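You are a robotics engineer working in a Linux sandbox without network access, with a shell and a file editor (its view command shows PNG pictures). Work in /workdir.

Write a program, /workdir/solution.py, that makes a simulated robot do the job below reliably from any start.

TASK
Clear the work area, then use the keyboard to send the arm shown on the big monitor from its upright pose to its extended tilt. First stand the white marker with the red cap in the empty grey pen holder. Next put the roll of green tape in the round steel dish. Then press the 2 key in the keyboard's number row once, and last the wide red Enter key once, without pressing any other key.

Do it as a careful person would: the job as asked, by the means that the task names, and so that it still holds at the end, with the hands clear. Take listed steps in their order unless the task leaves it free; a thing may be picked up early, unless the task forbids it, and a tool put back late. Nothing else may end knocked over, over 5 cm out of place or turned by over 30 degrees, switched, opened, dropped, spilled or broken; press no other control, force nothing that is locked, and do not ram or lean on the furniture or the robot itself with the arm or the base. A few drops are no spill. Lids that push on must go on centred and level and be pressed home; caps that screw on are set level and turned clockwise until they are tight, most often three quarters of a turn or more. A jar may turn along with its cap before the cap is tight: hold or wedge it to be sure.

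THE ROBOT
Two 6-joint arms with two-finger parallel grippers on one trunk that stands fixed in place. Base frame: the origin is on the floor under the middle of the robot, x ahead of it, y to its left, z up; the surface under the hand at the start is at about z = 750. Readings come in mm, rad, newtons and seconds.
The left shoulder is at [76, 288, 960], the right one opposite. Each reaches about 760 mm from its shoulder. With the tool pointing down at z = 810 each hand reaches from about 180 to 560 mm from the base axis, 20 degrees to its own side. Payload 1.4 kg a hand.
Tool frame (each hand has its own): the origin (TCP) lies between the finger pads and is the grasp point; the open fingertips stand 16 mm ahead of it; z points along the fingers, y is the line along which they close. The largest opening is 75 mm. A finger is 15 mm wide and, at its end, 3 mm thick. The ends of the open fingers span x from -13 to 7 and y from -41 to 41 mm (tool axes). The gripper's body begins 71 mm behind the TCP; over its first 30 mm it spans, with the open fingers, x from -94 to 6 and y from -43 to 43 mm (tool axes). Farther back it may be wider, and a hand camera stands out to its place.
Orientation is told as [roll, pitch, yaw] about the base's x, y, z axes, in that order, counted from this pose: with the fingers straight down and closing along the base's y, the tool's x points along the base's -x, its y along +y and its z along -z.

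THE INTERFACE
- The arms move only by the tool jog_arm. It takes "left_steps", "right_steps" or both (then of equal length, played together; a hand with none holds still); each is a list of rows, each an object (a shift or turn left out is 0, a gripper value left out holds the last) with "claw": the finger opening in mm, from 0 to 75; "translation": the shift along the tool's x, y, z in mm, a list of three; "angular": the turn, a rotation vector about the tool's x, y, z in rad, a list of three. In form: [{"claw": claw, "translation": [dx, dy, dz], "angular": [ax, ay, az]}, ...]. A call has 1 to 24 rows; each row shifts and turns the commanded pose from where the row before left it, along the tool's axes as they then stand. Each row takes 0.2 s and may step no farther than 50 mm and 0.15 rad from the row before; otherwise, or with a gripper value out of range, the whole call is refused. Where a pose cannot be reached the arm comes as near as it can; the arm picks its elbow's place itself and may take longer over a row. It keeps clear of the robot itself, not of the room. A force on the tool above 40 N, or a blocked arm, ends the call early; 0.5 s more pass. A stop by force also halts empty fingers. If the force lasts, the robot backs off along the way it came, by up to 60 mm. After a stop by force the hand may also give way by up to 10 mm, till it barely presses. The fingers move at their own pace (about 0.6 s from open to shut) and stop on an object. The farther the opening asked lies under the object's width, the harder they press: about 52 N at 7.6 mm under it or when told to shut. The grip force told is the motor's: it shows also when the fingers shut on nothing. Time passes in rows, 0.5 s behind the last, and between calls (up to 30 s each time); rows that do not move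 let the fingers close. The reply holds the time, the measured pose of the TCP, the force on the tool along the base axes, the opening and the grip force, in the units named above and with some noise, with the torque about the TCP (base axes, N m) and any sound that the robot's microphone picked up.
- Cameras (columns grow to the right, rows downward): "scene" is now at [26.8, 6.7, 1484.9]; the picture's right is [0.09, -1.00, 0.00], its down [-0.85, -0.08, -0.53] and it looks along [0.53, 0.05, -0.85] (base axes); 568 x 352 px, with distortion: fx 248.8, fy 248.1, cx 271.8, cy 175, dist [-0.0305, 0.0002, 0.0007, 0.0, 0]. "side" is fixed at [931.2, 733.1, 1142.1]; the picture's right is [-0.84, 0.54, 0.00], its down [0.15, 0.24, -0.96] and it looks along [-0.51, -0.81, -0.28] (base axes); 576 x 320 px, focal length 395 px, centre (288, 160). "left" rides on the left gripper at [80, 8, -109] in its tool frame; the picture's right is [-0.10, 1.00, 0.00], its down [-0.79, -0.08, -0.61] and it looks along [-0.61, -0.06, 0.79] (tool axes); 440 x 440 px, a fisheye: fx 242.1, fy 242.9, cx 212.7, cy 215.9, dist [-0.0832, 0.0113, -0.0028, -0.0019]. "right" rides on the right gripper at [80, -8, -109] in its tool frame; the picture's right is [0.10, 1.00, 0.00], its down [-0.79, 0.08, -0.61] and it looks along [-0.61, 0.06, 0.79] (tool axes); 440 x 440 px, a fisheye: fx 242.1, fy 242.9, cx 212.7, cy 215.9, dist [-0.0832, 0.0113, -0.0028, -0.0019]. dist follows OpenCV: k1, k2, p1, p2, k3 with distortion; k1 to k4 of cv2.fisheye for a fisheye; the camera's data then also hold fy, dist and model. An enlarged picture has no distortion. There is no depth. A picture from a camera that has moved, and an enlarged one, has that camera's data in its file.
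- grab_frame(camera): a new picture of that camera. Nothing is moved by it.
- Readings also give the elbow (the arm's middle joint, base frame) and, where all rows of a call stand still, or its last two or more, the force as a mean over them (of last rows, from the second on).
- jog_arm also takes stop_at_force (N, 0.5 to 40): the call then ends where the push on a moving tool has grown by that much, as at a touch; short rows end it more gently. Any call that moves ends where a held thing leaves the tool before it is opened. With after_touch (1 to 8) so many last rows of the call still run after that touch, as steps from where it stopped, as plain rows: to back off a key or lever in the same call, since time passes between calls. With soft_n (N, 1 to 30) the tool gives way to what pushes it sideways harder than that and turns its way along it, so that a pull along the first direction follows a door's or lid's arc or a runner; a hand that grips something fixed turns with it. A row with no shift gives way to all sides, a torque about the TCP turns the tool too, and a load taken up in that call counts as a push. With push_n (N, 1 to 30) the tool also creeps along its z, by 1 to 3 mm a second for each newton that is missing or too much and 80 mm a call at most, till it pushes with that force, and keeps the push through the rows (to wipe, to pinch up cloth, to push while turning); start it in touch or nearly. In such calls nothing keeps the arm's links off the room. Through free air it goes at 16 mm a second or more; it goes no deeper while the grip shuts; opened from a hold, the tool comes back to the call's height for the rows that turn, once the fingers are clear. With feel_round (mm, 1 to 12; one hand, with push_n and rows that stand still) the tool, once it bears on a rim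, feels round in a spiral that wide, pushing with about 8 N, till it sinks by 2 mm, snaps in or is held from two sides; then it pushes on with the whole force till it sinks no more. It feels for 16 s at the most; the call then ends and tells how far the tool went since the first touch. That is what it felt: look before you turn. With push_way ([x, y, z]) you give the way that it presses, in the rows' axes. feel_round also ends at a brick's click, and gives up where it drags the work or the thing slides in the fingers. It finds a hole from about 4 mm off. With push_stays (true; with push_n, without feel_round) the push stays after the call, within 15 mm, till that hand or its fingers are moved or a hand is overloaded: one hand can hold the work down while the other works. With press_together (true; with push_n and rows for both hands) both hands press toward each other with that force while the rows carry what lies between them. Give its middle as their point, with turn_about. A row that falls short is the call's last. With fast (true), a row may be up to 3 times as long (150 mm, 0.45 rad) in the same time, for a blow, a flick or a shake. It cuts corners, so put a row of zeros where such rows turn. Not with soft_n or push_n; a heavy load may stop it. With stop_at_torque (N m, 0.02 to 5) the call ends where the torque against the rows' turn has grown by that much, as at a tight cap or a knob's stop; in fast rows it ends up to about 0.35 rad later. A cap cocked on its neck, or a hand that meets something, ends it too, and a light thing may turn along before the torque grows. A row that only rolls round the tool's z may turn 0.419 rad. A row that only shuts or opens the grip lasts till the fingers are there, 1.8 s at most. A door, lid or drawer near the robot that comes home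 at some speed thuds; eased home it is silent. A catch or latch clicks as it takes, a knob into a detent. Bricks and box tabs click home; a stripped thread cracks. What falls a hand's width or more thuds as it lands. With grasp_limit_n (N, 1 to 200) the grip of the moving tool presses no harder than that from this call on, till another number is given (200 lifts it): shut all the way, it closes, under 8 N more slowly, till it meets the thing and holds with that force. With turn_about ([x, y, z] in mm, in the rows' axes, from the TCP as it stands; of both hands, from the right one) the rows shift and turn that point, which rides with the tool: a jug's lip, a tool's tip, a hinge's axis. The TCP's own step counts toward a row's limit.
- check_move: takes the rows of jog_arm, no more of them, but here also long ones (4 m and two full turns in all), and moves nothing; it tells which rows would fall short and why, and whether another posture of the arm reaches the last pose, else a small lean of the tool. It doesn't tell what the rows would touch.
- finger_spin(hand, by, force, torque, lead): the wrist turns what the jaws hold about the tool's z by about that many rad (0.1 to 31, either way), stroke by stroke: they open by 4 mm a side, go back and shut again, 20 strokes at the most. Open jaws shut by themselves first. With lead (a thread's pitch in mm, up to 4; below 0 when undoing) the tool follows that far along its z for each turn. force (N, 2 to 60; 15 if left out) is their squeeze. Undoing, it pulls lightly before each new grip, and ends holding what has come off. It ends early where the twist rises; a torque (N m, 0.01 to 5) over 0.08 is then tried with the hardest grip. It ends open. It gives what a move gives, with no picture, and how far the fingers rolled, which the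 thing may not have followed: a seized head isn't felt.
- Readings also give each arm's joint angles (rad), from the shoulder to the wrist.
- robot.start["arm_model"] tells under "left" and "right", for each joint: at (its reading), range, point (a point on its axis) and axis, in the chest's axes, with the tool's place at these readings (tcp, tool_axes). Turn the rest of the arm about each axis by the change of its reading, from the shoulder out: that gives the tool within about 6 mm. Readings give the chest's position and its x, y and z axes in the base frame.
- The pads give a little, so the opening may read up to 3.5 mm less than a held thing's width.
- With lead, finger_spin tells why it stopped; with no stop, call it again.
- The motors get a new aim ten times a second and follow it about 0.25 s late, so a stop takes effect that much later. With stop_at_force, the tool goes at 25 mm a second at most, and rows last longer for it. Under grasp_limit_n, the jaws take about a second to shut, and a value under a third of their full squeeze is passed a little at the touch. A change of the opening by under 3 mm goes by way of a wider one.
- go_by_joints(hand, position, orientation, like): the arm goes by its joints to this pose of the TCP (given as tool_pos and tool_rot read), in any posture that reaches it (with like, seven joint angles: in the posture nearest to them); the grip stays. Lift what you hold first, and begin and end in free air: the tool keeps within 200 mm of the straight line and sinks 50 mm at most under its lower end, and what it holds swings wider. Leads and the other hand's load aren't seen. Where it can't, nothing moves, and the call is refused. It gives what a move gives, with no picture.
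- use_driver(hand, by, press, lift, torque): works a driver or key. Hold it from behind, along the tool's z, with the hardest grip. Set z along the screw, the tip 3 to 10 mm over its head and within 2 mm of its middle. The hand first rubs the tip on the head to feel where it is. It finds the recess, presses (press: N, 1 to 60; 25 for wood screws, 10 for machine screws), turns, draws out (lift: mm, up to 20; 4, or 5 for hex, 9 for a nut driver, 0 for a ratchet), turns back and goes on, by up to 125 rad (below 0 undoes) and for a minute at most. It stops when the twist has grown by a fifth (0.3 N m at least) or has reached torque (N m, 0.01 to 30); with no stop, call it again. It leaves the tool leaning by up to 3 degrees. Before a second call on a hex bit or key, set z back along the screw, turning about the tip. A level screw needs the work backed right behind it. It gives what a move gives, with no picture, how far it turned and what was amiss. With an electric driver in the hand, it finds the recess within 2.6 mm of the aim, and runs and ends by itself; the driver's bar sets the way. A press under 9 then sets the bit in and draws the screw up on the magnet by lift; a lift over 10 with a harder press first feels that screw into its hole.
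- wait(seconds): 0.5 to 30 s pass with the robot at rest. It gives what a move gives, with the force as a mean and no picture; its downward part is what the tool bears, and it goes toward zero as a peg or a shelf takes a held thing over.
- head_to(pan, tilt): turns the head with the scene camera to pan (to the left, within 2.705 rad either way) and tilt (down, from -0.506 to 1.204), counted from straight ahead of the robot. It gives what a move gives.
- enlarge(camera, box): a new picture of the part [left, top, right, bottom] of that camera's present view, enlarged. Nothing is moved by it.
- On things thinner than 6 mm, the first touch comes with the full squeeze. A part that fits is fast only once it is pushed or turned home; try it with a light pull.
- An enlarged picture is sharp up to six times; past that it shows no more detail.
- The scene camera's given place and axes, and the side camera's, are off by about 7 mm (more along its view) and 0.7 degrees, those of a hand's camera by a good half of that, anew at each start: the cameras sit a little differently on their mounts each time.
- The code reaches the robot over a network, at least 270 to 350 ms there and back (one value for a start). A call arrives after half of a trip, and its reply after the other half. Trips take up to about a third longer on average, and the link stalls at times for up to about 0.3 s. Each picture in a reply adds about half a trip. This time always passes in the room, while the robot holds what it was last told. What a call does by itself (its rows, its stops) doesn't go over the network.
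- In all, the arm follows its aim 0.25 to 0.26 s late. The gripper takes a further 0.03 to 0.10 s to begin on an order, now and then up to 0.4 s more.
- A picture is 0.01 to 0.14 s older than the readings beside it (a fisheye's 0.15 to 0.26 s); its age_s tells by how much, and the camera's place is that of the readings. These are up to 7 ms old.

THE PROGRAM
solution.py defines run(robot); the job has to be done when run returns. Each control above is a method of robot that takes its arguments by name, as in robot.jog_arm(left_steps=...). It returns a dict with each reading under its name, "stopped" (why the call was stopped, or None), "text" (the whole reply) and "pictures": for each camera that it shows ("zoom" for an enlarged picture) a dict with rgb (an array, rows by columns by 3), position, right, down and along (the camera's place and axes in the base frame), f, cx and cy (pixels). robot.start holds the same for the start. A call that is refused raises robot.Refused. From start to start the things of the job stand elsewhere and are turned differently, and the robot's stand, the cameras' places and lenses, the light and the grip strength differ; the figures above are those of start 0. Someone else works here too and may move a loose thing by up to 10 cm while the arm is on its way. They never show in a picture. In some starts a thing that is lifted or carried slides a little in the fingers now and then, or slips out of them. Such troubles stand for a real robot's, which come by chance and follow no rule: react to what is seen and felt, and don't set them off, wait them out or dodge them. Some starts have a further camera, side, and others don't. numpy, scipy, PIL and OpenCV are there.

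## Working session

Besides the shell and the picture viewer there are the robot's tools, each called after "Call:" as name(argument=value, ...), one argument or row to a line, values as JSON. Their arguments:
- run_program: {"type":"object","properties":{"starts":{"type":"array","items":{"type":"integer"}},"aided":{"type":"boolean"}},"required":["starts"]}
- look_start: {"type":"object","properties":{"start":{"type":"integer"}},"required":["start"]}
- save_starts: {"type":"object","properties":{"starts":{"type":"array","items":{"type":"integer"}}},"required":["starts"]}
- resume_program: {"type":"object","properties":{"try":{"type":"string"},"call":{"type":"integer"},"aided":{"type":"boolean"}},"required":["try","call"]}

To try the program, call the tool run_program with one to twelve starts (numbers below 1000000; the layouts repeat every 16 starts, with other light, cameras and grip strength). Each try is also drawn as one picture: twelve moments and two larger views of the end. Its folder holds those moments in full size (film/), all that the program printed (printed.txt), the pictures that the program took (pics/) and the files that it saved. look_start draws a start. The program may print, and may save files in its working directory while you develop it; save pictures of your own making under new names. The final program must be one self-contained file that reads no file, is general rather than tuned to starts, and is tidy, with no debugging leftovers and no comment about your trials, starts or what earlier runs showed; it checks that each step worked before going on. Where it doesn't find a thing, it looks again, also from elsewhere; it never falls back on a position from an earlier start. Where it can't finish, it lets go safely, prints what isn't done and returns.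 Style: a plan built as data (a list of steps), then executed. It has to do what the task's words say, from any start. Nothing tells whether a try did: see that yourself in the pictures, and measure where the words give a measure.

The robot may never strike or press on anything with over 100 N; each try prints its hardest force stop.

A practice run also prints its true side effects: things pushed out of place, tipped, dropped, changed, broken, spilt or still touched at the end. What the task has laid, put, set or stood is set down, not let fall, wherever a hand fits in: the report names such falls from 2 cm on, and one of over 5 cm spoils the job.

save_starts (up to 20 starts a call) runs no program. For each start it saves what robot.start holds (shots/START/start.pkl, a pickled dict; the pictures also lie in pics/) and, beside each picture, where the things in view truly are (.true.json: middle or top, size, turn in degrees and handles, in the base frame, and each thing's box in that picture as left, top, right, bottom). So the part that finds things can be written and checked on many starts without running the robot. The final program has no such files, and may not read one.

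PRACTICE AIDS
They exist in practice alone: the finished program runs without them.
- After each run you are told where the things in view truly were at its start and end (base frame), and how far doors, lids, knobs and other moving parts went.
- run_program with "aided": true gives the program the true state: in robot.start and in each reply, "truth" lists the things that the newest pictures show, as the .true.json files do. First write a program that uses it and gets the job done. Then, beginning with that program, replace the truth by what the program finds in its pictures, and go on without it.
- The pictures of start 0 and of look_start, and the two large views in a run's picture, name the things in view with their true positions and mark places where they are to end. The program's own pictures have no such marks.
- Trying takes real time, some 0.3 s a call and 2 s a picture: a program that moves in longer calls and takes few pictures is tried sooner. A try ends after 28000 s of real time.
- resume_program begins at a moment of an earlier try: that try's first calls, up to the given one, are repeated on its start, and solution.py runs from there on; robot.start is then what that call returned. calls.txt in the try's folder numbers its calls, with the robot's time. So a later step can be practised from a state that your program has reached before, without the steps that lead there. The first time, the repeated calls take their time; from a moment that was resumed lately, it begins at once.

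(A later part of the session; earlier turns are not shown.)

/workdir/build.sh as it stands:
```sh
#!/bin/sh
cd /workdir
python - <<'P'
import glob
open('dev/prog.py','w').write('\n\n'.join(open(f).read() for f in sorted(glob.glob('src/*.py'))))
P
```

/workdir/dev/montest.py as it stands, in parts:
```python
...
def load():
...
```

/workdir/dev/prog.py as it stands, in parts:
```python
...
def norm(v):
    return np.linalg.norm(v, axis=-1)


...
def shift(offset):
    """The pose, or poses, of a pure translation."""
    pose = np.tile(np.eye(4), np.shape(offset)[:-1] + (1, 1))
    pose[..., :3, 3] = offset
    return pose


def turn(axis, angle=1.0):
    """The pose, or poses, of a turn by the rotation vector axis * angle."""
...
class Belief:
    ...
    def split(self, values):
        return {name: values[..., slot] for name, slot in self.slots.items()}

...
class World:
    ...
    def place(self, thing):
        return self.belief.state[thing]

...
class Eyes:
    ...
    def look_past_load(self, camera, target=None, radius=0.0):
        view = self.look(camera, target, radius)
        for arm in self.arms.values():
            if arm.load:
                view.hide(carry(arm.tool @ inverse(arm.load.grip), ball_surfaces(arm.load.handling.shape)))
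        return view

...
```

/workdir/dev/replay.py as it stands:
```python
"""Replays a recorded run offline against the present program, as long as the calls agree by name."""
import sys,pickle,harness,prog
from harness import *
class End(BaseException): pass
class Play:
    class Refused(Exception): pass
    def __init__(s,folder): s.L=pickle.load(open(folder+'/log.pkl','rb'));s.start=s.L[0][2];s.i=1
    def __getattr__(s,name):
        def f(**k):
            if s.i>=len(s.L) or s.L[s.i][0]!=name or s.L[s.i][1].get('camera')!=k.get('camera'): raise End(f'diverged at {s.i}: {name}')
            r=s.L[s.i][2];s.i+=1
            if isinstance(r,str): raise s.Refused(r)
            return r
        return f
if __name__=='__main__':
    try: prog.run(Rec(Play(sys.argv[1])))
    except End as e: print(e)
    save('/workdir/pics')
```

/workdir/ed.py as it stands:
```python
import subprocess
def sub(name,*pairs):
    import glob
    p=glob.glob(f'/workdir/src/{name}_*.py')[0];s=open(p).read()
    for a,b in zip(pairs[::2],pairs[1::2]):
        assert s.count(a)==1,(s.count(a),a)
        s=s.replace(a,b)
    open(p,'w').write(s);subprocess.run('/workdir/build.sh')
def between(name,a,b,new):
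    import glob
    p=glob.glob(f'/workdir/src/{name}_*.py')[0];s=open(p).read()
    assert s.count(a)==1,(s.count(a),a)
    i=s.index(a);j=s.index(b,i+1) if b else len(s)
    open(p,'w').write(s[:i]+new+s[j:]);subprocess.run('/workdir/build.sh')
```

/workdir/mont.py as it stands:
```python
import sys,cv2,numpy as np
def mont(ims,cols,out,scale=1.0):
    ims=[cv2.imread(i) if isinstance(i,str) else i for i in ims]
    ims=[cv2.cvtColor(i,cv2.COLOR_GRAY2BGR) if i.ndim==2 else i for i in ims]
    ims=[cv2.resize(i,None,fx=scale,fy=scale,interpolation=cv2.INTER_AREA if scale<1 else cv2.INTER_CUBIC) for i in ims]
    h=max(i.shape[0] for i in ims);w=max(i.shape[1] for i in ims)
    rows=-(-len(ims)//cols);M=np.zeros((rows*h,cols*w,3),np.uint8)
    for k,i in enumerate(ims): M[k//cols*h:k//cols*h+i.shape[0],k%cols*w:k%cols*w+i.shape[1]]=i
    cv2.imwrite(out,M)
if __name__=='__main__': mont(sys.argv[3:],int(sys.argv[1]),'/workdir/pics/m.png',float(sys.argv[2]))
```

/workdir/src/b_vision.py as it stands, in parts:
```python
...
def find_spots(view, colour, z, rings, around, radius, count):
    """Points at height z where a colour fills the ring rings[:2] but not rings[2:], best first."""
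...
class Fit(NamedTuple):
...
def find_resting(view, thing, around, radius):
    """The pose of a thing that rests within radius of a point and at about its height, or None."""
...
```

Call:
run_program(
  starts=[118,119,120,121,122,123],
)

```text
start 118: the program ran to its end; ended at 421 s after 251 calls; force stops 0; side effects: none; picture: runs/039_start118/film.png
truly, at the start (base frame, mm): marker pen middle [702.0, -226.0, 759.0], turned 28.0 degrees; pen holder middle [543.0, -305.0, 797.0], turned 150.0 degrees; insulating tape middle [632.0, 70.0, 775.0], turned -45.0 degrees; steel parts dish middle [463.0, 237.0, 771.0], turned -45.0 degrees; two key middle [265.0, 260.0, 786.0], slid to -0.0 (shut 0.0, open 4.0); enter key middle [391.0, 80.0, 783.0], slid to -0.0 (shut 0.0, open 4.0); f four key middle [323.0, 237.0, 788.0], slid to -0.0 (shut 0.0, open 4.0); f five key middle [343.0, 217.0, 788.0], slid to -0.0 (shut 0.0, open 4.0); f three key middle [310.0, 250.0, 788.0], slid to -0.0 (shut 0.0, open 4.0); f six key middle [357.0, 203.0, 788.0], slid to -0.0 (shut 0.0, open 4.0); f two key middle [296.0, 264.0, 788.0], slid to -0.0 (shut 0.0, open 4.0); tissue middle [403.0, 360.0, 750.0], its own corners [[327.0, 353.0, 750.0], [420.0, 286.0, 750.0], [479.0, 366.0, 750.0], [386.0, 434.0, 750.0]], 100% lying open; phone middle [425.0, 366.0, 754.0], turned -36.0 degrees; f seven key middle [370.0, 190.0, 788.0], slid to -0.0 (shut 0.0, open 4.0); f one key middle [283.0, 277.0, 788.0], slid to -0.0 (shut 0.0, open 4.0); five key middle [306.0, 219.0, 786.0], slid to -0.0 (shut 0.0, open 4.0)
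truly, at the end (base frame, mm): marker pen middle [538.0, -303.0, 821.0], turned 60.0 degrees; pen holder middle [543.0, -305.0, 797.0], turned 150.0 degrees; insulating tape middle [475.0, 239.0, 773.0], turned -14.0 degrees; steel parts dish middle [463.0, 237.0, 771.0], turned -45.0 degrees; two key middle [265.0, 260.0, 786.0], slid to -0.0 (shut 0.0, open 4.0); enter key middle [391.0, 80.0, 783.0], slid to -0.0 (shut 0.0, open 4.0); crumpled tissue middle [340.0, 407.0, 764.0], its own corners [[293.0, 381.0, 750.0], [366.0, 367.0, 752.0], [390.0, 424.0, 753.0], [312.0, 454.0, 754.0]], 82% lying open; charging lead middle [348.0, 637.0, 769.0]; escape key middle [256.0, 304.0, 788.0], slid to -0.0 (shut 0.0, open 4.0); spare lead middle [375.0, 628.0, 767.0]; backtick key middle [238.0, 287.0, 786.0], slid to -0.0 (shut 0.0, open 4.0); phone middle [406.0, 524.0, 756.0], turned -15.0 degrees; one key middle [252.0, 273.0, 786.0], slid to -0.0 (shut 0.0, open 4.0); tab key middle [228.0, 270.0, 784.0], slid to -0.0 (shut 0.0, open 4.0); f one key middle [283.0, 277.0, 788.0], slid to -0.0 (shut 0.0, open 4.0); caps lock key middle [216.0, 255.0, 783.0], slid to -0.0 (shut 0.0, open 4.0)
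truly, parts that move: two key slides from 0 (shut) to 4 (open) mm: -0 at the start, -0 to -0 on the way, -0 at the end; enter key slides from 0 (shut) to 4 (open) mm: -0 at the start, -0 to -0 on the way, -0 at the end; f four key slides from 0 (shut) to 4 (open) mm: -0 at the start, -0 to -0 on the way, -0 at the end; f five key slides from 0 (shut) to 4 (open) mm: -0 at the start, -0 to -0 on the way, -0 at the end; f three key slides from 0 (shut) to 4 (open) mm: -0 at the start, -0 to -0 on the way, -0 at the end; f six key slides from 0 (shut) to 4 (open) mm: -0 at the start, -0 to -0 on the way, -0 at the end; f two key slides from 0 (shut) to 4 (open) mm: -0 at the start, -0 to -0 on the way, -0 at the end; f seven key slides from 0 (shut) to 4 (open) mm: -0 at the start, -0 to -0 on the way, -0 at the end
Done: find the things and calibrate the arms
Setback: the marker does not stay in its place
Done: stand the marker in the pen holder
Done: put the tape in the dish
Done: press the 2 key
Done: press the Enter key

start 119: the program ran to its end; ended at 328 s after 196 calls; force stops 0; side effects: none; picture: runs/039_start119/film.png
truly, at the start (base frame, mm): marker pen middle [493.0, -404.0, 759.0], turned 138.0 degrees; pen holder middle [402.0, -255.0, 797.0], turned 27.0 degrees; insulating tape middle [596.0, -97.0, 775.0], turned -90.0 degrees; steel parts dish middle [611.0, 158.0, 771.0], turned -179.0 degrees; two key middle [471.0, 296.0, 786.0], slid to -0.0 (shut 0.0, open 4.0); enter key middle [433.0, 79.0, 783.0], slid to -0.0 (shut 0.0, open 4.0); function key middle [395.0, 308.0, 780.0], slid to -0.0 (shut 0.0, open 4.0); alt key middle [395.0, 284.0, 780.0], slid to -0.0 (shut 0.0, open 4.0); ctrl key middle [395.0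, 332.0, 780.0], slid to -0.0 (shut 0.0, open 4.0); letter z key middle [414.0, 291.0, 781.0], slid to -0.0 (shut 0.0, open 4.0); shift key middle [414.0, 322.0, 782.0], slid to -0.0 (shut 0.0, open 4.0); letter x key middle [414.0, 272.0, 781.0], slid to -0.0 (shut 0.0, open 4.0); letter c key middle [414.0, 253.0, 781.0], slid to -0.0 (shut 0.0, open 4.0); letter a key middle [433.0, 301.0, 783.0], slid to -0.0 (shut 0.0, open 4.0); caps lock key middle [433.0, 327.0, 783.0], slid to -0.0 (shut 0.0, open 4.0); letter s key middle [433.0, 282.0, 783.0], slid to -0.0 (shut 0.0, open 4.0)
truly, at the end (base frame, mm): marker pen middle [402.0, -255.0, 821.0], turned 79.0 degrees; pen holder middle [402.0, -255.0, 797.0], turned 27.0 degrees; insulating tape middle [610.0, 160.0, 773.0], turned -149.0 degrees; steel parts dish middle [611.0, 158.0, 771.0], turned -179.0 degrees; two key middle [471.0, 296.0, 786.0], slid to -0.0 (shut 0.0, open 4.0); enter key middle [433.0, 79.0, 783.0], slid to -0.0 (shut 0.0, open 4.0); bolt middle [300.0, -620.0, 759.0], turned -10.0 degrees; bolt middle [290.0, -655.0, 759.0], turned 7.0 degrees; nut middle [375.0, -615.0, 754.0], turned -90.0 degrees; run switch middle [367.0, -711.0, 794.0], turned to -22.0 degrees (shut -22.0, open 22.0); nut middle [385.0, -645.0, 754.0], turned -70.0 degrees; ctrl key middle [395.0, 332.0, 780.0], slid to -0.0 (shut 0.0, open 4.0); function key middle [395.0, 308.0, 780.0], slid to -0.0 (shut 0.0, open 4.0); shift key middle [414.0, 322.0, 782.0], slid to -0.0 (shut 0.0, open 4.0); motor test jig middle [385.0, -760.0, 780.0], turned -90.0 degrees; caps lock key middle [433.0, 327.0, 783.0], slid to -0.0 (shut 0.0, open 4.0)
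truly, parts that move: two key slides from 0 (shut) to 4 (open) mm: -0 at the start, -0 to -0 on the way, -0 at the end; enter key slides from 0 (shut) to 4 (open) mm: -0 at the start, -0 to -0 on the way, -0 at the end; function key slides from 0 (shut) to 4 (open) mm: -0 at the start, -0 to -0 on the way, -0 at the end; alt key slides from 0 (shut) to 4 (open) mm: -0 at the start, -0 to -0 on the way, -0 at the end; ctrl key slides from 0 (shut) to 4 (open) mm: -0 at the start, -0 to -0 on the way, -0 at the end; letter z key slides from 0 (shut) to 4 (open) mm: -0 at the start, -0 to -0 on the way, -0 at the end; shift key slides from 0 (shut) to 4 (open) mm: -0 at the start, -0 to -0 on the way, -0 at the end; letter x key slides from 0 (shut) to 4 (open) mm: -0 at the start, -0 to -0 on the way, -0 at the end
Done: find the things and calibrate the arms
Done: stand the marker in the pen holder
Done: put the tape in the dish
Done: press the 2 key
Done: press the Enter key

start 120: the program ran to its end; ended at 362 s after 211 calls; force stops 0; side effects: none; picture: runs/039_start120/film.png
truly, at the start (base frame, mm): marker pen middle [433.0, -291.0, 759.0], turned 51.0 degrees; pen holder middle [341.0, -117.0, 797.0], turned -113.0 degrees; insulating tape middle [646.0, 3.0, 775.0], turned -90.0 degrees; steel parts dish middle [645.0, 240.0, 771.0], turned -90.0 degrees; enter key middle [483.0, 180.0, 783.0], slid to -0.0 (shut 0.0, open 4.0); space key middle [445.0, 313.0, 781.0], slid to -0.0 (shut 0.0, open 4.0); letter n key middle [464.0, 296.0, 781.0], slid to -0.0 (shut 0.0, open 4.0); letter b key middle [464.0, 315.0, 781.0], slid to -0.0 (shut 0.0, open 4.0); letter m key middle [464.0, 277.0, 781.0], slid to -0.0 (shut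 0.0, open 4.0); letter v key middle [464.0, 334.0, 781.0], slid to -0.0 (shut 0.0, open 4.0); right alt key middle [445.0, 241.0, 780.0], slid to -0.0 (shut 0.0, open 4.0); comma key middle [464.0, 258.0, 781.0], slid to -0.0 (shut 0.0, open 4.0); letter h key middle [483.0, 306.0, 783.0], slid to -0.0 (shut 0.0, open 4.0); letter c key middle [464.0, 353.0, 781.0], slid to -0.0 (shut 0.0, open 4.0); letter j key middle [483.0, 287.0, 783.0], slid to -0.0 (shut 0.0, open 4.0); letter g key middle [483.0, 325.0, 783.0], slid to -0.0 (shut 0.0, open 4.0)
truly, at the end (base frame, mm): marker pen middle [343.0, -118.0, 821.0], turned 92.0 degrees; pen holder middle [341.0, -117.0, 797.0], turned -113.0 degrees; insulating tape middle [642.0, 241.0, 773.0], turned -74.0 degrees; steel parts dish middle [645.0, 240.0, 771.0], turned -90.0 degrees; two key middle [521.0, 396.0, 786.0], slid to -0.0 (shut 0.0, open 4.0); enter key middle [483.0, 180.0, 783.0], slid to -0.0 (shut 0.0, open 4.0); bolt middle [340.0, -555.0, 759.0], turned 7.0 degrees; bolt middle [350.0, -520.0, 759.0], turned -10.0 degrees; run switch middle [417.0, -611.0, 794.0], turned to -22.0 degrees (shut -22.0, open 22.0); nut middle [425.0, -515.0, 754.0], turned -90.0 degrees; nut middle [435.0, -545.0, 754.0], turned -70.0 degrees; test disc middle [435.0, -700.0, 822.0], turned to -0.0 degrees (shut 0.0, open 360.0); shift key middle [464.0, 422.0, 782.0], slid to -0.0 (shut 0.0, open 4.0); motor test jig middle [435.0, -660.0, 780.0], turned -90.0 degrees; washer middle [470.0, -520.0, 751.0], turned -90.0 degrees; letter c key middle [464.0, 353.0, 781.0], slid to -0.0 (shut 0.0, open 4.0)
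truly, parts that move: enter key slides from 0 (shut) to 4 (open) mm: -0 at the start, -0 to -0 on the way, -0 at the end; space key slides from 0 (shut) to 4 (open) mm: -0 at the start, -0 to -0 on the way, -0 at the end; letter n key slides from 0 (shut) to 4 (open) mm: -0 at the start, -0 to -0 on the way, -0 at the end; letter b key slides from 0 (shut) to 4 (open) mm: -0 at the start, -0 to -0 on the way, -0 at the end; letter m key slides from 0 (shut) to 4 (open) mm: -0 at the start, -0 to -0 on the way, -0 at the end; letter v key slides from 0 (shut) to 4 (open) mm: -0 at the start, -0 to -0 on the way, -0 at the end; right alt key slides from 0 (shut) to 4 (open) mm: -0 at the start, -0 to -0 on the way, -0 at the end; comma key slides from 0 (shut) to 4 (open) mm: -0 at the start, -0 to -0 on the way, -0 at the end
Done: find the things and calibrate the arms
Done: stand the marker in the pen holder
Done: put the tape in the dish
Done: press the 2 key
Done: press the Enter key

start 121: the program ran to its end; ended at 311 s after 198 calls; force stops 0; side effects: none; picture: runs/039_start121/film.png
truly, at the start (base frame, mm): marker pen middle [526.0, -321.0, 759.0], turned -67.0 degrees; pen holder middle [367.0, -197.0, 797.0], turned -35.0 degrees; insulating tape middle [646.0, 3.0, 775.0], turned -90.0 degrees; steel parts dish middle [645.0, 240.0, 771.0], turned -90.0 degrees; enter key middle [483.0, 180.0, 783.0], slid to -0.0 (shut 0.0, open 4.0); space key middle [445.0, 313.0, 781.0], slid to -0.0 (shut 0.0, open 4.0); letter n key middle [464.0, 296.0, 781.0], slid to -0.0 (shut 0.0, open 4.0); letter b key middle [464.0, 315.0, 781.0], slid to -0.0 (shut 0.0, open 4.0); letter m key middle [464.0, 277.0, 781.0], slid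 to -0.0 (shut 0.0, open 4.0); right alt key middle [445.0, 241.0, 780.0], slid to -0.0 (shut 0.0, open 4.0); letter v key middle [464.0, 334.0, 781.0], slid to -0.0 (shut 0.0, open 4.0); comma key middle [464.0, 258.0, 781.0], slid to -0.0 (shut 0.0, open 4.0); bolt middle [350.0, -520.0, 759.0], turned -10.0 degrees; letter h key middle [483.0, 306.0, 783.0], slid to -0.0 (shut 0.0, open 4.0); letter j key middle [483.0, 287.0, 783.0], slid to -0.0 (shut 0.0, open 4.0); letter c key middle [464.0, 353.0, 781.0], slid to -0.0 (shut 0.0, open 4.0)
truly, at the end (base frame, mm): marker pen middle [368.0, -199.0, 821.0], turned 83.0 degrees; pen holder middle [367.0, -197.0, 797.0], turned -35.0 degrees; insulating tape middle [642.0, 240.0, 773.0], turned -74.0 degrees; steel parts dish middle [645.0, 240.0, 771.0], turned -90.0 degrees; two key middle [521.0, 396.0, 786.0], slid to -0.0 (shut 0.0, open 4.0); enter key middle [483.0, 180.0, 783.0], slid to -0.0 (shut 0.0, open 4.0); bolt middle [340.0, -555.0, 759.0], turned 7.0 degrees; bolt middle [350.0, -520.0, 759.0], turned -10.0 degrees; nut middle [425.0, -515.0, 754.0], turned -90.0 degrees; nut middle [435.0, -545.0, 754.0], turned -70.0 degrees; test disc middle [435.0, -700.0, 822.0], turned to -0.0 degrees (shut 0.0, open 360.0); motor test jig middle [435.0, -660.0, 780.0], turned -90.0 degrees; washer middle [470.0, -520.0, 751.0], turned -90.0 degrees; letter x key middle [464.0, 372.0, 781.0], slid to -0.0 (shut 0.0, open 4.0); letter a key middle [483.0, 401.0, 783.0], slid to -0.0 (shut 0.0, open 4.0); letter c key middle [464.0, 353.0, 781.0], slid to -0.0 (shut 0.0, open 4.0)
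truly, parts that move: enter key slides from 0 (shut) to 4 (open) mm: -0 at the start, -0 to -0 on the way, -0 at the end; space key slides from 0 (shut) to 4 (open) mm: -0 at the start, -0 to -0 on the way, -0 at the end; letter n key slides from 0 (shut) to 4 (open) mm: -0 at the start, -0 to -0 on the way, -0 at the end; letter b key slides from 0 (shut) to 4 (open) mm: -0 at the start, -0 to -0 on the way, -0 at the end; letter m key slides from 0 (shut) to 4 (open) mm: -0 at the start, -0 to -0 on the way, -0 at the end; right alt key slides from 0 (shut) to 4 (open) mm: -0 at the start, -0 to -0 on the way, -0 at the end; letter v key slides from 0 (shut) to 4 (open) mm: -0 at the start, -0 to -0 on the way, -0 at the end; comma key slides from 0 (shut) to 4 (open) mm: -0 at the start, -0 to -0 on the way, -0 at the end
Done: find the things and calibrate the arms
Done: stand the marker in the pen holder
Done: put the tape in the dish
Done: press the 2 key
Done: press the Enter key

start 122: the program ran to its end; ended at 369 s after 241 calls; force stops 0; side effects: none; picture: runs/039_start122/film.png
truly, at the start (base frame, mm): marker pen middle [105.0, -658.0, 759.0], turned -139.0 degrees; pen holder middle [25.0, -532.0, 797.0], turned -77.0 degrees; insulating tape middle [424.0, -561.0, 775.0], turned -135.0 degrees; steel parts dish middle [590.0, -392.0, 771.0], turned -135.0 degrees; two key middle [613.0, -194.0, 786.0], slid to -0.0 (shut 0.0, open 4.0); enter key middle [433.0, -321.0, 783.0], slid to -0.0 (shut 0.0, open 4.0); nut middle [-99.0, -771.0, 754.0], turned -135.0 degrees; bolt middle [-156.0, -721.0, 759.0], turned -55.0 degrees; washer middle [-71.0, -806.0, 751.0], turned -135.0 degrees; upper door latch middle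 [258.0, -915.0, 934.0], turned to 0.0 degrees (shut 0.0, open 90.0); nut middle [-113.0, -799.0, 754.0], turned -115.0 degrees; right arrow key middle [354.0, -346.0, 780.0], slid to -0.0 (shut 0.0, open 4.0); bolt middle [-187.0, -739.0, 759.0], turned -38.0 degrees; page down key middle [394.0, -386.0, 784.0], slid to -0.0 (shut 0.0, open 4.0); washer middle [-78.0, -841.0, 751.0], turned -135.0 degrees; page up key middle [408.0, -400.0, 786.0], slid to -0.0 (shut 0.0, open 4.0)
truly, at the end (base frame, mm): marker pen middle [29.0, -530.0, 821.0], turned -167.0 degrees; pen holder middle [25.0, -532.0, 797.0], turned -77.0 degrees; insulating tape middle [589.0, -392.0, 773.0], turned -130.0 degrees; steel parts dish middle [590.0, -392.0, 771.0], turned -135.0 degrees; two key middle [613.0, -194.0, 786.0], slid to -0.0 (shut 0.0, open 4.0); enter key middle [433.0, -321.0, 783.0], slid to -0.0 (shut 0.0, open 4.0); page down key middle [394.0, -386.0, 784.0], slid to -0.0 (shut 0.0, open 4.0); right arrow key middle [354.0, -346.0, 780.0], slid to -0.0 (shut 0.0, open 4.0); page up key middle [408.0, -400.0, 786.0], slid to -0.0 (shut 0.0, open 4.0); pause key middle [425.0, -417.0, 788.0], slid to -0.0 (shut 0.0, open 4.0); up arrow key middle [381.0, -346.0, 781.0], slid to -0.0 (shut 0.0, open 4.0); end key middle [408.0, -373.0, 784.0], slid to -0.0 (shut 0.0, open 4.0); down arrow key middle [368.0, -333.0, 780.0], slid to -0.0 (shut 0.0, open 4.0); home key middle [421.0, -386.0, 786.0], slid to -0.0 (shut 0.0, open 4.0); scroll lock key middle [439.0, -404.0, 788.0], slid to -0.0 (shut 0.0, open 4.0); mounting plate middle [445.0, -582.0, 758.0], turned -135.0 degrees
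truly, parts that move: two key slides from 0 (shut) to 4 (open) mm: -0 at the start, -0 to -0 on the way, -0 at the end; enter key slides from 0 (shut) to 4 (open) mm: -0 at the start, -0 to -0 on the way, -0 at the end; upper door latch turns from 0 (shut) to 90 (open) degrees: 0 at the start, 0 to 0 on the way, 0 at the end; right arrow key slides from 0 (shut) to 4 (open) mm: -0 at the start, -0 to -0 on the way, -0 at the end; page down key slides from 0 (shut) to 4 (open) mm: -0 at the start, -0 to -0 on the way, -0 at the end; page up key slides from 0 (shut) to 4 (open) mm: -0 at the start, -0 to -0 on the way, -0 at the end; pause key slides from 0 (shut) to 4 (open) mm: -0 at the start, -0 to -0 on the way, -0 at the end; up arrow key slides from 0 (shut) to 4 (open) mm: -0 at the start, -0 to -0 on the way, -0 at the end
Done: find the things and calibrate the arms
Done: stand the marker in the pen holder
Done: put the tape in the dish
Done: press the 2 key
Done: press the Enter key

start 123: the program ran to its end; ended at 349 s after 209 calls; force stops 0; side effects: none; picture: runs/039_start123/film.png
truly, at the start (base frame, mm): marker pen middle [411.0, -351.0, 759.0], turned -24.0 degrees; pen holder middle [396.0, -259.0, 797.0], turned 141.0 degrees; insulating tape middle [646.0, -47.0, 775.0], turned -90.0 degrees; steel parts dish middle [727.0, 208.0, 771.0], turned -5.0 degrees; two key middle [521.0, 346.0, 786.0], slid to -0.0 (shut 0.0, open 4.0); enter key middle [483.0, 130.0, 783.0], slid to -0.0 (shut 0.0, open 4.0); space key middle [445.0, 263.0, 781.0], slid to -0.0 (shut 0.0, open 4.0); alt key middle [445.0, 334.0, 780.0], slid to -0.0 (shut 0.0, open 4.0); letter c key middle [464.0, 303.0, 781.0], slid to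 -0.0 (shut 0.0, open 4.0); letter v key middle [464.0, 284.0, 781.0], slid to -0.0 (shut 0.0, open 4.0); letter x key middle [464.0, 322.0, 781.0], slid to -0.0 (shut 0.0, open 4.0); letter b key middle [464.0, 265.0, 781.0], slid to -0.0 (shut 0.0, open 4.0); function key middle [445.0, 358.0, 780.0], slid to -0.0 (shut 0.0, open 4.0); letter z key middle [464.0, 341.0, 781.0], slid to -0.0 (shut 0.0, open 4.0); letter n key middle [464.0, 246.0, 781.0], slid to -0.0 (shut 0.0, open 4.0); letter f key middle [483.0, 294.0, 783.0], slid to -0.0 (shut 0.0, open 4.0)
truly, at the end (base frame, mm): marker pen middle [395.0, -259.0, 821.0], turned 60.0 degrees; pen holder middle [396.0, -259.0, 797.0], turned 141.0 degrees; insulating tape middle [726.0, 209.0, 773.0], turned -119.0 degrees; steel parts dish middle [727.0, 208.0, 771.0], turned -5.0 degrees; two key middle [521.0, 346.0, 786.0], slid to -0.0 (shut 0.0, open 4.0); enter key middle [483.0, 130.0, 783.0], slid to -0.0 (shut 0.0, open 4.0); bolt middle [350.0, -570.0, 759.0], turned -10.0 degrees; bolt middle [340.0, -605.0, 759.0], turned 7.0 degrees; nut middle [425.0, -565.0, 754.0], turned -90.0 degrees; nut middle [435.0, -595.0, 754.0], turned -70.0 degrees; ctrl key middle [445.0, 382.0, 780.0], slid to -0.0 (shut 0.0, open 4.0); function key middle [445.0, 358.0, 780.0], slid to -0.0 (shut 0.0, open 4.0); shift key middle [464.0, 372.0, 782.0], slid to -0.0 (shut 0.0, open 4.0); alt key middle [445.0, 334.0, 780.0], slid to -0.0 (shut 0.0, open 4.0); washer middle [470.0, -570.0, 751.0], turned -90.0 degrees; test disc middle [435.0, -750.0, 822.0], turned to -0.0 degrees (shut 0.0, open 360.0)
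truly, parts that move: two key slides from 0 (shut) to 4 (open) mm: -0 at the start, -0 to -0 on the way, -0 at the end; enter key slides from 0 (shut) to 4 (open) mm: -0 at the start, -0 to -0 on the way, -0 at the end; space key slides from 0 (shut) to 4 (open) mm: -0 at the start, -0 to -0 on the way, -0 at the end; alt key slides from 0 (shut) to 4 (open) mm: -0 at the start, -0 to -0 on the way, -0 at the end; letter c key slides from 0 (shut) to 4 (open) mm: -0 at the start, -0 to -0 on the way, -0 at the end; letter v key slides from 0 (shut) to 4 (open) mm: -0 at the start, -0 to -0 on the way, -0 at the end; letter x key slides from 0 (shut) to 4 (open) mm: -0 at the start, -0 to -0 on the way, -0 at the end; letter b key slides from 0 (shut) to 4 (open) mm: -0 at the start, -0 to -0 on the way, -0 at the end
Done: find the things and calibrate the arms
Done: stand the marker in the pen holder
Done: put the tape in the dish
Done: press the 2 key
Done: press the Enter key
```

```bash
cd /workdir && python - <<'P'
import glob,cv2,json,numpy as np
from mont import mont
ims=[]
for f in sorted(glob.glob('runs/039_start118/pics/*.png')):
    j=json.load(open(f[:-3]+'json'));p=np.array(j['position'])
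    if np.linalg.norm(p[:2]-[700,-226])<260 and p[2]<1000:
        print(f[-13:-4],p.round(),end='; ')
        im=cv2.imread(f);im=cv2.resize(im,(220,220),interpolation=cv2.INTER_AREA);cv2.putText(im,f.split('/')[-1][:3],(2,14),0,.5,(255,0,0),2);ims.append(im)
mont(ims[:18],6,'pics/m.png',1.0)
P
```

```text
/087_zoom [ 492. -238.  951.]; /092_zoom [ 582. -365.  864.]; 097_right [ 589. -365.  832.]; 099_right [ 589. -365.  832.]; /104_zoom [ 589. -364.  863.]; /106_zoom [ 588. -364.  863.]; 110_right [ 588. -363.  830.]; /113_zoom [ 587. -366.  862.]; /115_zoom [ 587. -366.  863.]; 121_right [ 589. -364.  829.]; /141_zoom [ 515. -267.  957.]; /145_zoom [ 586. -366.  868.]; 151_right [ 589. -364.  832.]; 154_right [ 589. -364.  832.]; 160_right [ 583. -362.  857.]; 
```

View /workdir/pics/m.png

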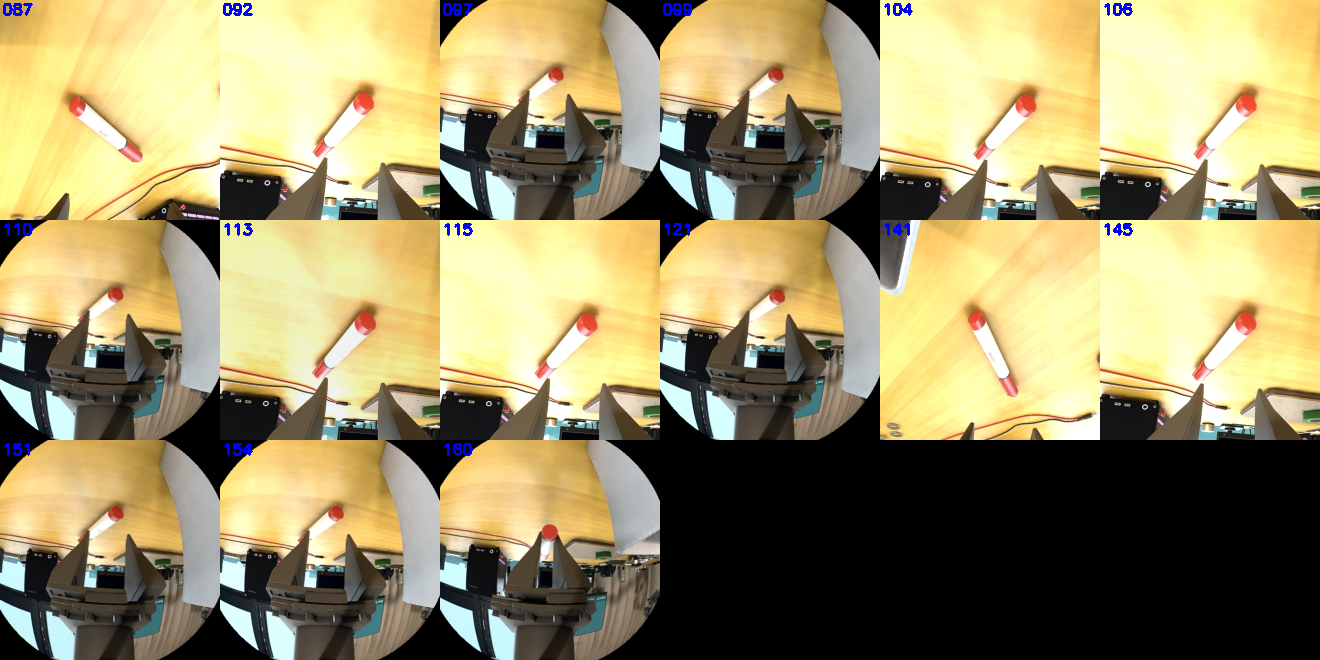

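```bash
cd /workdir && printf "import sys; sys.path.insert(0,'/workdir/dev')\nfrom harness import run\n" > solution.py
```

```text
(no output)
```

Call:
run_program(
  starts=[118],
  aided=true,
)

```text
start 118: the program ran to its end; ended at 559 s after 340 calls; force stops 0; side effects: none; picture: runs/040_start118/film.png
truly, at the start (base frame, mm): marker pen middle [702.0, -226.0, 759.0], turned 28.0 degrees; pen holder middle [543.0, -305.0, 797.0], turned 150.0 degrees; insulating tape middle [632.0, 70.0, 775.0], turned -45.0 degrees; steel parts dish middle [463.0, 237.0, 771.0], turned -45.0 degrees; two key middle [265.0, 260.0, 786.0], slid to -0.0 (shut 0.0, open 4.0); enter key middle [391.0, 80.0, 783.0], slid to -0.0 (shut 0.0, open 4.0); f four key middle [323.0, 237.0, 788.0], slid to -0.0 (shut 0.0, open 4.0); f five key middle [343.0, 217.0, 788.0], slid to -0.0 (shut 0.0, open 4.0); f three key middle [310.0, 250.0, 788.0], slid to -0.0 (shut 0.0, open 4.0); f six key middle [357.0, 203.0, 788.0], slid to -0.0 (shut 0.0, open 4.0); f two key middle [296.0, 264.0, 788.0], slid to -0.0 (shut 0.0, open 4.0); tissue middle [403.0, 360.0, 750.0], its own corners [[327.0, 353.0, 750.0], [420.0, 286.0, 750.0], [479.0, 366.0, 750.0], [386.0, 434.0, 750.0]], 100% lying open; phone middle [425.0, 366.0, 754.0], turned -36.0 degrees; f seven key middle [370.0, 190.0, 788.0], slid to -0.0 (shut 0.0, open 4.0); f one key middle [283.0, 277.0, 788.0], slid to -0.0 (shut 0.0, open 4.0); five key middle [306.0, 219.0, 786.0], slid to -0.0 (shut 0.0, open 4.0)
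truly, at the end (base frame, mm): marker pen middle [702.0, -226.0, 759.0], turned 28.0 degrees; pen holder middle [543.0, -305.0, 797.0], turned 150.0 degrees; insulating tape middle [632.0, 70.0, 775.0], turned -45.0 degrees; steel parts dish middle [463.0, 237.0, 771.0], turned -45.0 degrees; two key middle [265.0, 260.0, 786.0], slid to -0.0 (shut 0.0, open 4.0); enter key middle [391.0, 80.0, 783.0], slid to -0.0 (shut 0.0, open 4.0); crumpled tissue middle [340.0, 407.0, 764.0], its own corners [[293.0, 381.0, 750.0], [366.0, 367.0, 752.0], [390.0, 424.0, 753.0], [312.0, 454.0, 754.0]], 82% lying open; charging lead middle [348.0, 637.0, 769.0]; escape key middle [256.0, 304.0, 788.0], slid to -0.0 (shut 0.0, open 4.0); spare lead middle [375.0, 628.0, 767.0]; backtick key middle [238.0, 287.0, 786.0], slid to -0.0 (shut 0.0, open 4.0); front usb plug middle [374.0, 691.0, 795.0], turned -45.0 degrees; phone middle [406.0, 524.0, 756.0], turned -15.0 degrees; one key middle [252.0, 273.0, 786.0], slid to -0.0 (shut 0.0, open 4.0); tab key middle [228.0, 270.0, 784.0], slid to -0.0 (shut 0.0, open 4.0); f one key middle [283.0, 277.0, 788.0], slid to -0.0 (shut 0.0, open 4.0)
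truly, parts that move: two key slides from 0 (shut) to 4 (open) mm: -0 at the start, -0 to -0 on the way, -0 at the end; enter key slides from 0 (shut) to 4 (open) mm: -0 at the start, -0 to -0 on the way, -0 at the end; f four key slides from 0 (shut) to 4 (open) mm: -0 at the start, -0 to -0 on the way, -0 at the end; f five key slides from 0 (shut) to 4 (open) mm: -0 at the start, -0 to -0 on the way, -0 at the end; f three key slides from 0 (shut) to 4 (open) mm: -0 at the start, -0 to -0 on the way, -0 at the end; f six key slides from 0 (shut) to 4 (open) mm: -0 at the start, -0 to -0 on the way, -0 at the end; f two key slides from 0 (shut) to 4 (open) mm: -0 at the start, -0 to -0 on the way, -0 at the end; f seven key slides from 0 (shut) to 4 (open) mm: -0 at the start, -0 to -0 on the way, -0 at the end
Done: find the things and calibrate the arms
Setback: the marker does not stay in its place
Setback: the marker does not stay in its place
Setback: the marker does not stay in its place
Setback: the marker does not stay in its place
Setback: the marker does not stay in its place
Setback: the marker does not stay in its place
Not done: stand the marker in the pen holder; put the tape in the dish; press the 2 key; press the Enter key
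cpu 55s calls 341 rss 287MB
```

```bash
cd /workdir && cp dev/prog.py solution.py; grep -E "spot (right|scene) marker|Setback" runs/040_start118/diag.txt | sed 's/  */ /g' | cut -c1-140
```

```text
[13 17s] spot scene marker [ 739. -197. 758.7] 50 -> True s match 0.94 sup 111 at [ 697.5 -218.6 758.7] h 28 ERR [-4.5 7.4 -0.3]
[67 113s] spot scene marker -> True s match 0.94 sup 113 at [ 692. -221.8 758.7] h 28 ERR [-10. 4.2 -0.3]
[73 125s] spot right marker -> True r match 0.92 sup 99 at [ 691.7 -224. 758.5] h 28 ERR [-10.3 2. -0.5]
[77 133s] spot right marker -> True r match 0.89 sup 82 at [ 693.7 -225.2 758.1] h 29 ERR [-8.3 0.8 -0.9]
[82 140s] spot right marker -> True r match 0.65 sup 19 at [ 694.2 -225. 757.9] h -151 ERR [-7.8 1. -1.1]
[86 147s] spot right marker -> True r match 0.95 sup 92 at [ 694.2 -224.9 757.8] h 29 ERR [-7.8 1.1 -1.2]
[89 151s] spot right marker -> True r match 0.89 sup 80 at [ 694.3 -225.1 757.7] h 29 ERR [-7.7 0.9 -1.3]
[94 158s] spot right marker -> True r match 0.63 sup 17 at [ 694.5 -224.9 757.7] h -152 ERR [-7.5 1.1 -1.3]
[98 164s] spot right marker -> True r match 0.91 sup 85 at [ 694.5 -224.9 757.6] h 29 ERR [-7.5 1.1 -1.4]
[100 167s] spot right marker -> True r match 0.93 sup 91 at [ 694.5 -224.8 757.6] h 29 ERR [-7.5 1.2 -1.4]
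[104 172s] spot right marker -> True r match 0.63 sup 17 at [ 694.6 -224.7 757.6] h -151 ERR [-7.4 1.3 -1.4]
[105 175s] PRINT Setback: the marker does not stay in its place
[115 193s] spot scene marker -> True s match 0.94 sup 113 at [ 694.5 -224.6 757.6] h 28 ERR [-7.5 1.4 -1.4]
[121 205s] spot right marker -> True r match 0.92 sup 98 at [ 694.5 -224.6 757.6] h 28 ERR [-7.5 1.4 -1.4]
[124 211s] spot right marker -> True r match 0.94 sup 84 at [ 694.6 -224.7 757.5] h 28 ERR [-7.4 1.3 -1.5]
[130 220s] spot right marker -> False r match 0.58 sup 14
[132 222s] spot right marker -> True r match 0.64 sup 18 at [ 694.7 -224.7 757.5] h -152 ERR [-7.3 1.3 -1.5]
[135 226s] spot right marker -> True r match 0.88 sup 79 at [ 694.8 -224.8 757.5] h 28 ERR [-7.2 1.2 -1.5]
[137 228s] spot right marker -> True r match 0.96 sup 94 at [ 694.8 -224.8 757.5] h 28 ERR [-7.2 1.2 -1.5]
[141 234s] spot right marker -> True r match 0.65 sup 19 at [ 694.9 -224.8 757.5] h -152 ERR [-7.1 1.2 -1.5]
[144 238s] spot right marker -> True r match 0.96 sup 97 at [ 694.9 -224.9 757.5] h 28 ERR [-7.1 1.1 -1.5]
[146 240s] spot right marker -> True r match 0.93 sup 91 at [ 694.9 -225. 757.5] h 28 ERR [-7.1 1. -1.5]
[149 244s] spot right marker -> True r match 0.68 sup 24 at [ 695. -224.9 757.5] h -152 ERR [-7. 1.1 -1.5]
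[150 247s] PRINT Setback: the marker does not stay in its place
[160 265s] spot scene marker -> True s match 0.94 sup 113 at [ 694.9 -224.8 757.4] h 28 ERR [-7.1 1.2 -1.6]
[166 277s] spot right marker -> True r match 0.92 sup 98 at [ 695. -224.8 757.4] h 28 ERR [-7. 1.2 -1.6]
[169 283s] spot right marker -> True r match 0.88 sup 79 at [ 695. -224.8 757.4] h 29 ERR [-7. 1.2 -1.6]
[172 287s] spot right marker -> True r match 0.64 sup 18 at [ 695. -224.7 757.4] h -151 ERR [-7. 1.3 -1.6]
[175 291s] spot right marker -> True r match 0.95 sup 93 at [ 695. -224.7 757.4] h 28 ERR [-7. 1.3 -1.6]
[177 294s] spot right marker -> True r match 0.95 sup 91 at [ 695. -224.7 757.4] h 28 ERR [-7. 1.3 -1.6]
[180 298s] spot right marker -> False r match 0.58 sup 10
[182 300s] spot right marker -> True r match 0.63 sup 16 at [ 695. -224.7 757.4] h -152 ERR [-7. 1.3 -1.6]
[185 304s] spot right marker -> True r match 0.88 sup 75 at [ 695. -224.7 757.4] h 29 ERR [-7. 1.3 -1.6]
[187 306s] spot right marker -> True r match 0.97 sup 94 at [ 695. -224.7 757.4] h 29 ERR [-7. 1.3 -1.6]
[190 310s] spot right marker -> True r match 0.67 sup 23 at [ 695.1 -224.6 757.4] h -152 ERR [-6.9 1.4 -1.6]
[191 313s] PRINT Setback: the marker does not stay in its place
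[201 331s] spot scene marker -> True s match 0.95 sup 115 at [ 695. -224.5 757.4] h 28 ERR [-7. 1.5 -1.6]
[207 342s] spot right marker -> True r match 0.88 sup 92 at [ 695.1 -224.5 757.4] h 28 ERR [-6.9 1.5 -1.6]
[210 349s] spot right marker -> True r match 0.92 sup 89 at [ 695.1 -224.5 757.4] h 29 ERR [-6.9 1.5 -1.6]
[213 354s] spot right marker -> True r match 0.65 sup 19 at [ 695.1 -224.4 757.3] h -152 ERR [-6.9 1.6 -1.7]
[217 360s] spot right marker -> True r match 0.90 sup 84 at [ 695.1 -224.4 757.3] h 29 ERR [-6.9 1.6 -1.7]
[219 362s] spot right marker -> True r match 0.94 sup 93 at [ 695.1 -224.4 757.3] h 29 ERR [-6.9 1.6 -1.7]
[225 370s] spot right marker -> False r match 0.62 sup 14
[227 372s] spot right marker -> True r match 0.63 sup 16 at [ 695.1 -224.4 757.3] h -151 ERR [-6.9 1.6 -1.7]
[230 376s] spot right marker -> True r match 0.97 sup 93 at [ 695.1 -224.4 757.3] h 28 ERR [-6.9 1.6 -1.7]
[232 379s] spot right marker -> True r match 0.84 sup 67 at [ 695.1 -224.4 757.3] h 29 ERR [-6.9 1.6 -1.7]
[237 386s] spot right marker -> True r match 0.65 sup 19 at [ 695.2 -224.4 757.3] h -151 ERR [-6.8 1.6 -1.7]
[238 388s] PRINT Setback: the marker does not stay in its place
[248 407s] spot scene marker -> True s match 0.94 sup 113 at [ 695.2 -224.4 757.3] h 28 ERR [-6.8 1.6 -1.7]
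[254 418s] spot right marker -> True r match 0.92 sup 97 at [ 695.2 -224.4 757.3] h 28 ERR [-6.8 1.6 -1.7]
[257 425s] spot right marker -> True r match 0.97 sup 99 at [ 695.2 -224.4 757.3] h 29 ERR [-6.8 1.6 -1.7]
[263 434s] spot right marker -> True r match 0.64 sup 20 at [ 695.2 -224.4 757.3] h -152 ERR [-6.8 1.6 -1.7]
[266 438s] spot right marker -> True r match 0.95 sup 93 at [ 695.2 -224.4 757.3] h 28 ERR [-6.8 1.6 -1.7]
[268 440s] spot right marker -> True r match 0.97 sup 97 at [ 695.3 -224.4 757.3] h 28 ERR [-6.7 1.6 -1.7]
[274 448s] spot right marker -> True r match 0.65 sup 21 at [ 695.3 -224.4 757.3] h -152 ERR [-6.7 1.6 -1.7]
[277 452s] spot right marker -> True r match 0.96 sup 98 at [ 695.3 -224.4 757.3] h 28 ERR [-6.7 1.6 -1.7]
[279 455s] spot right marker -> True r match 0.96 sup 99 at [ 695.3 -224.4 757.3] h 28 ERR [-6.7 1.6 -1.7]
[285 463s] spot right marker -> False r match 0.53 sup 6
[287 465s] spot right marker -> True r match 0.65 sup 20 at [ 695.4 -224.4 757.3] h -152 ERR [-6.6 1.6 -1.7]
[288 468s] PRINT Setback: the marker does not stay in its place
[298 486s] spot scene marker -> True s match 0.95 sup 115 at [ 695.4 -224.4 757.3] h 28 ERR [-6.6 1.6 -1.7]
[304 498s] spot right marker -> True r match 0.93 sup 102 at [ 695.4 -224.4 757.3] h 28 ERR [-6.6 1.6 -1.7]
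[307 504s] spot right marker -> True r match 0.96 sup 99 at [ 695.4 -224.4 757.3] h 29 ERR [-6.6 1.6 -1.7]
[311 510s] spot right marker -> True r match 0.65 sup 20 at [ 695.4 -224.4 757.3] h -151 ERR [-6.6 1.6 -1.7]
[314 514s] spot right marker -> True r match 0.90 sup 79 at [ 695.4 -224.4 757.3] h 29 ERR [-6.6 1.6 -1.7]
[316 516s] spot right marker -> True r match 0.92 sup 84 at [ 695.4 -224.4 757.3] h 28 ERR [-6.6 1.6 -1.7]
[322 525s] spot right marker -> True r match 0.69 sup 25 at [ 695.4 -224.4 757.3] h -152 ERR [-6.6 1.6 -1.7]
[325 529s] spot right marker -> True r match 0.94 sup 91 at [ 695.4 -224.4 757.3] h 28 ERR [-6.6 1.6 -1.7]
[327 531s] spot right marker -> True r match 0.90 sup 83 at [ 695.4 -224.4 757.3] h 29 ERR [-6.6 1.6 -1.7]
[332 538s] spot right marker -> True r match 0.66 sup 20 at [ 695.4 -224.4 757.3] h -151 ERR [-6.6 1.6 -1.7]
[333 541s] PRINT Setback: the marker does not stay in its place
```

```bash
cd /workdir && python - <<'P'
from ed import sub
sub('b','''def find_resting(view, thing, around, radius):
    """The pose of a thing that rests within radius of a point and at about its height, or None."""
    is_round = len(thing.headings) == 1
    slack = np.array([20, 20, 12, 0, 0, 0 if is_round else 0.3])
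    z = around[2]
    spots = find_spots(view, thing.colour, z + thing.spot[2], thing.rings, around, radius + norm(thing.spot), 4)
    if is_round:
        spots.append(around + thing.spot)  # seen edge-on, it shows no ring of colour
    best = Fit(None, thing.least_match)
    for spot in spots:
        starts = shift(spot) @ turn(Z, thing.headings) @ shift(np.negative(thing.spot))
''','''def find_resting(view, thing, expected, radius):
    """The pose of a thing that rests within radius of an expected pose and at about its height, or None."""
    is_round = len(thing.headings) == 1
    slack = np.array([20, 20, 12, 0, 0, 0 if is_round else 0.3])
    around, z = expected[:3, 3], expected[2, 3]
    spots = find_spots(view, thing.colour, z + thing.spot[2], thing.rings, around, radius + norm(thing.spot), 4)
    guesses = [shift(spot) @ turn(Z, thing.headings) @ shift(np.negative(thing.spot)) for spot in spots]
    guesses.append([expected])  # its spot of colour may be hidden, or seen edge-on
    best = Fit(None, thing.least_match)
    for starts in guesses:
''')
sub('e','''        around = self.world.place(thing) if around is None else around
        view = self.look_past_load(camera, around, thing.size + radius)
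        pose = find_resting(view, thing, around, radius)
''','''        expected = self.world.pose(thing) if around is None else shift(around)
        view = self.look_past_load(camera, expected[:3, 3], thing.size + radius)
        pose = find_resting(view, thing, expected, radius)
''')
P
grep -n "\.spot(" src/*.py | cut -c1-130; cd dev && python replay.py ../runs/040_start118 | tail -2; grep -E "spot (right|scene) marker|Setback" ../pics/diag.txt | sed 's/  */ /g' | cut -c1-140 | tail -2
```

```text
src/e_eyes.py:109:        return any([self.spot("scene", thing), self.spot(arm.side, thing, radius=30)])
src/e_eyes.py:115:            if self.spot("scene", thing):
src/e_eyes.py:121:            if any(self.spot("scene", thing, place, 50) for place in places[:6]):
src/e_eyes.py:134:        return self.spot(arm.side, thing)
src/f_job.py:192:            self.eyes.spot(arm.side, thing, radius=40)
src/f_job.py:198:            self.eyes.spot(arm.side, handling.thing, radius=40)
src/f_job.py:246:            if not (self.eyes.spot(arm.side, thing, radius=25) or self.eyes.spot(arm.side, thing)
src/f_job.py:247:                    or self.eyes.spot("scene", thing)):
Done: find the things and calibrate the arms
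diverged at 84: jog_arm
[77 133s] spot right marker -> True r match 0.89 sup 82 at [ 693.7 -225.2 758.1] h 29 ERR [-8.3 0.8 -0.9]
[82 140s] spot right marker -> True r match 0.94 sup 60 at [ 694.3 -224.8 757.8] h 28 ERR [-7.7 1.2 -1.2]
```

```bash
cd /workdir/dev && for r in 034_start39 034_start44 034_start45 033_start36 033_start37; do python replay.py ../runs/$r | tail -1; done; cd .. && awk 'length>120' dev/prog.py; cp dev/prog.py solution.py
```

```text
Done: press the Enter key
Done: press the Enter key
Done: press the Enter key
Done: press the Enter key
Done: press the Enter key
```

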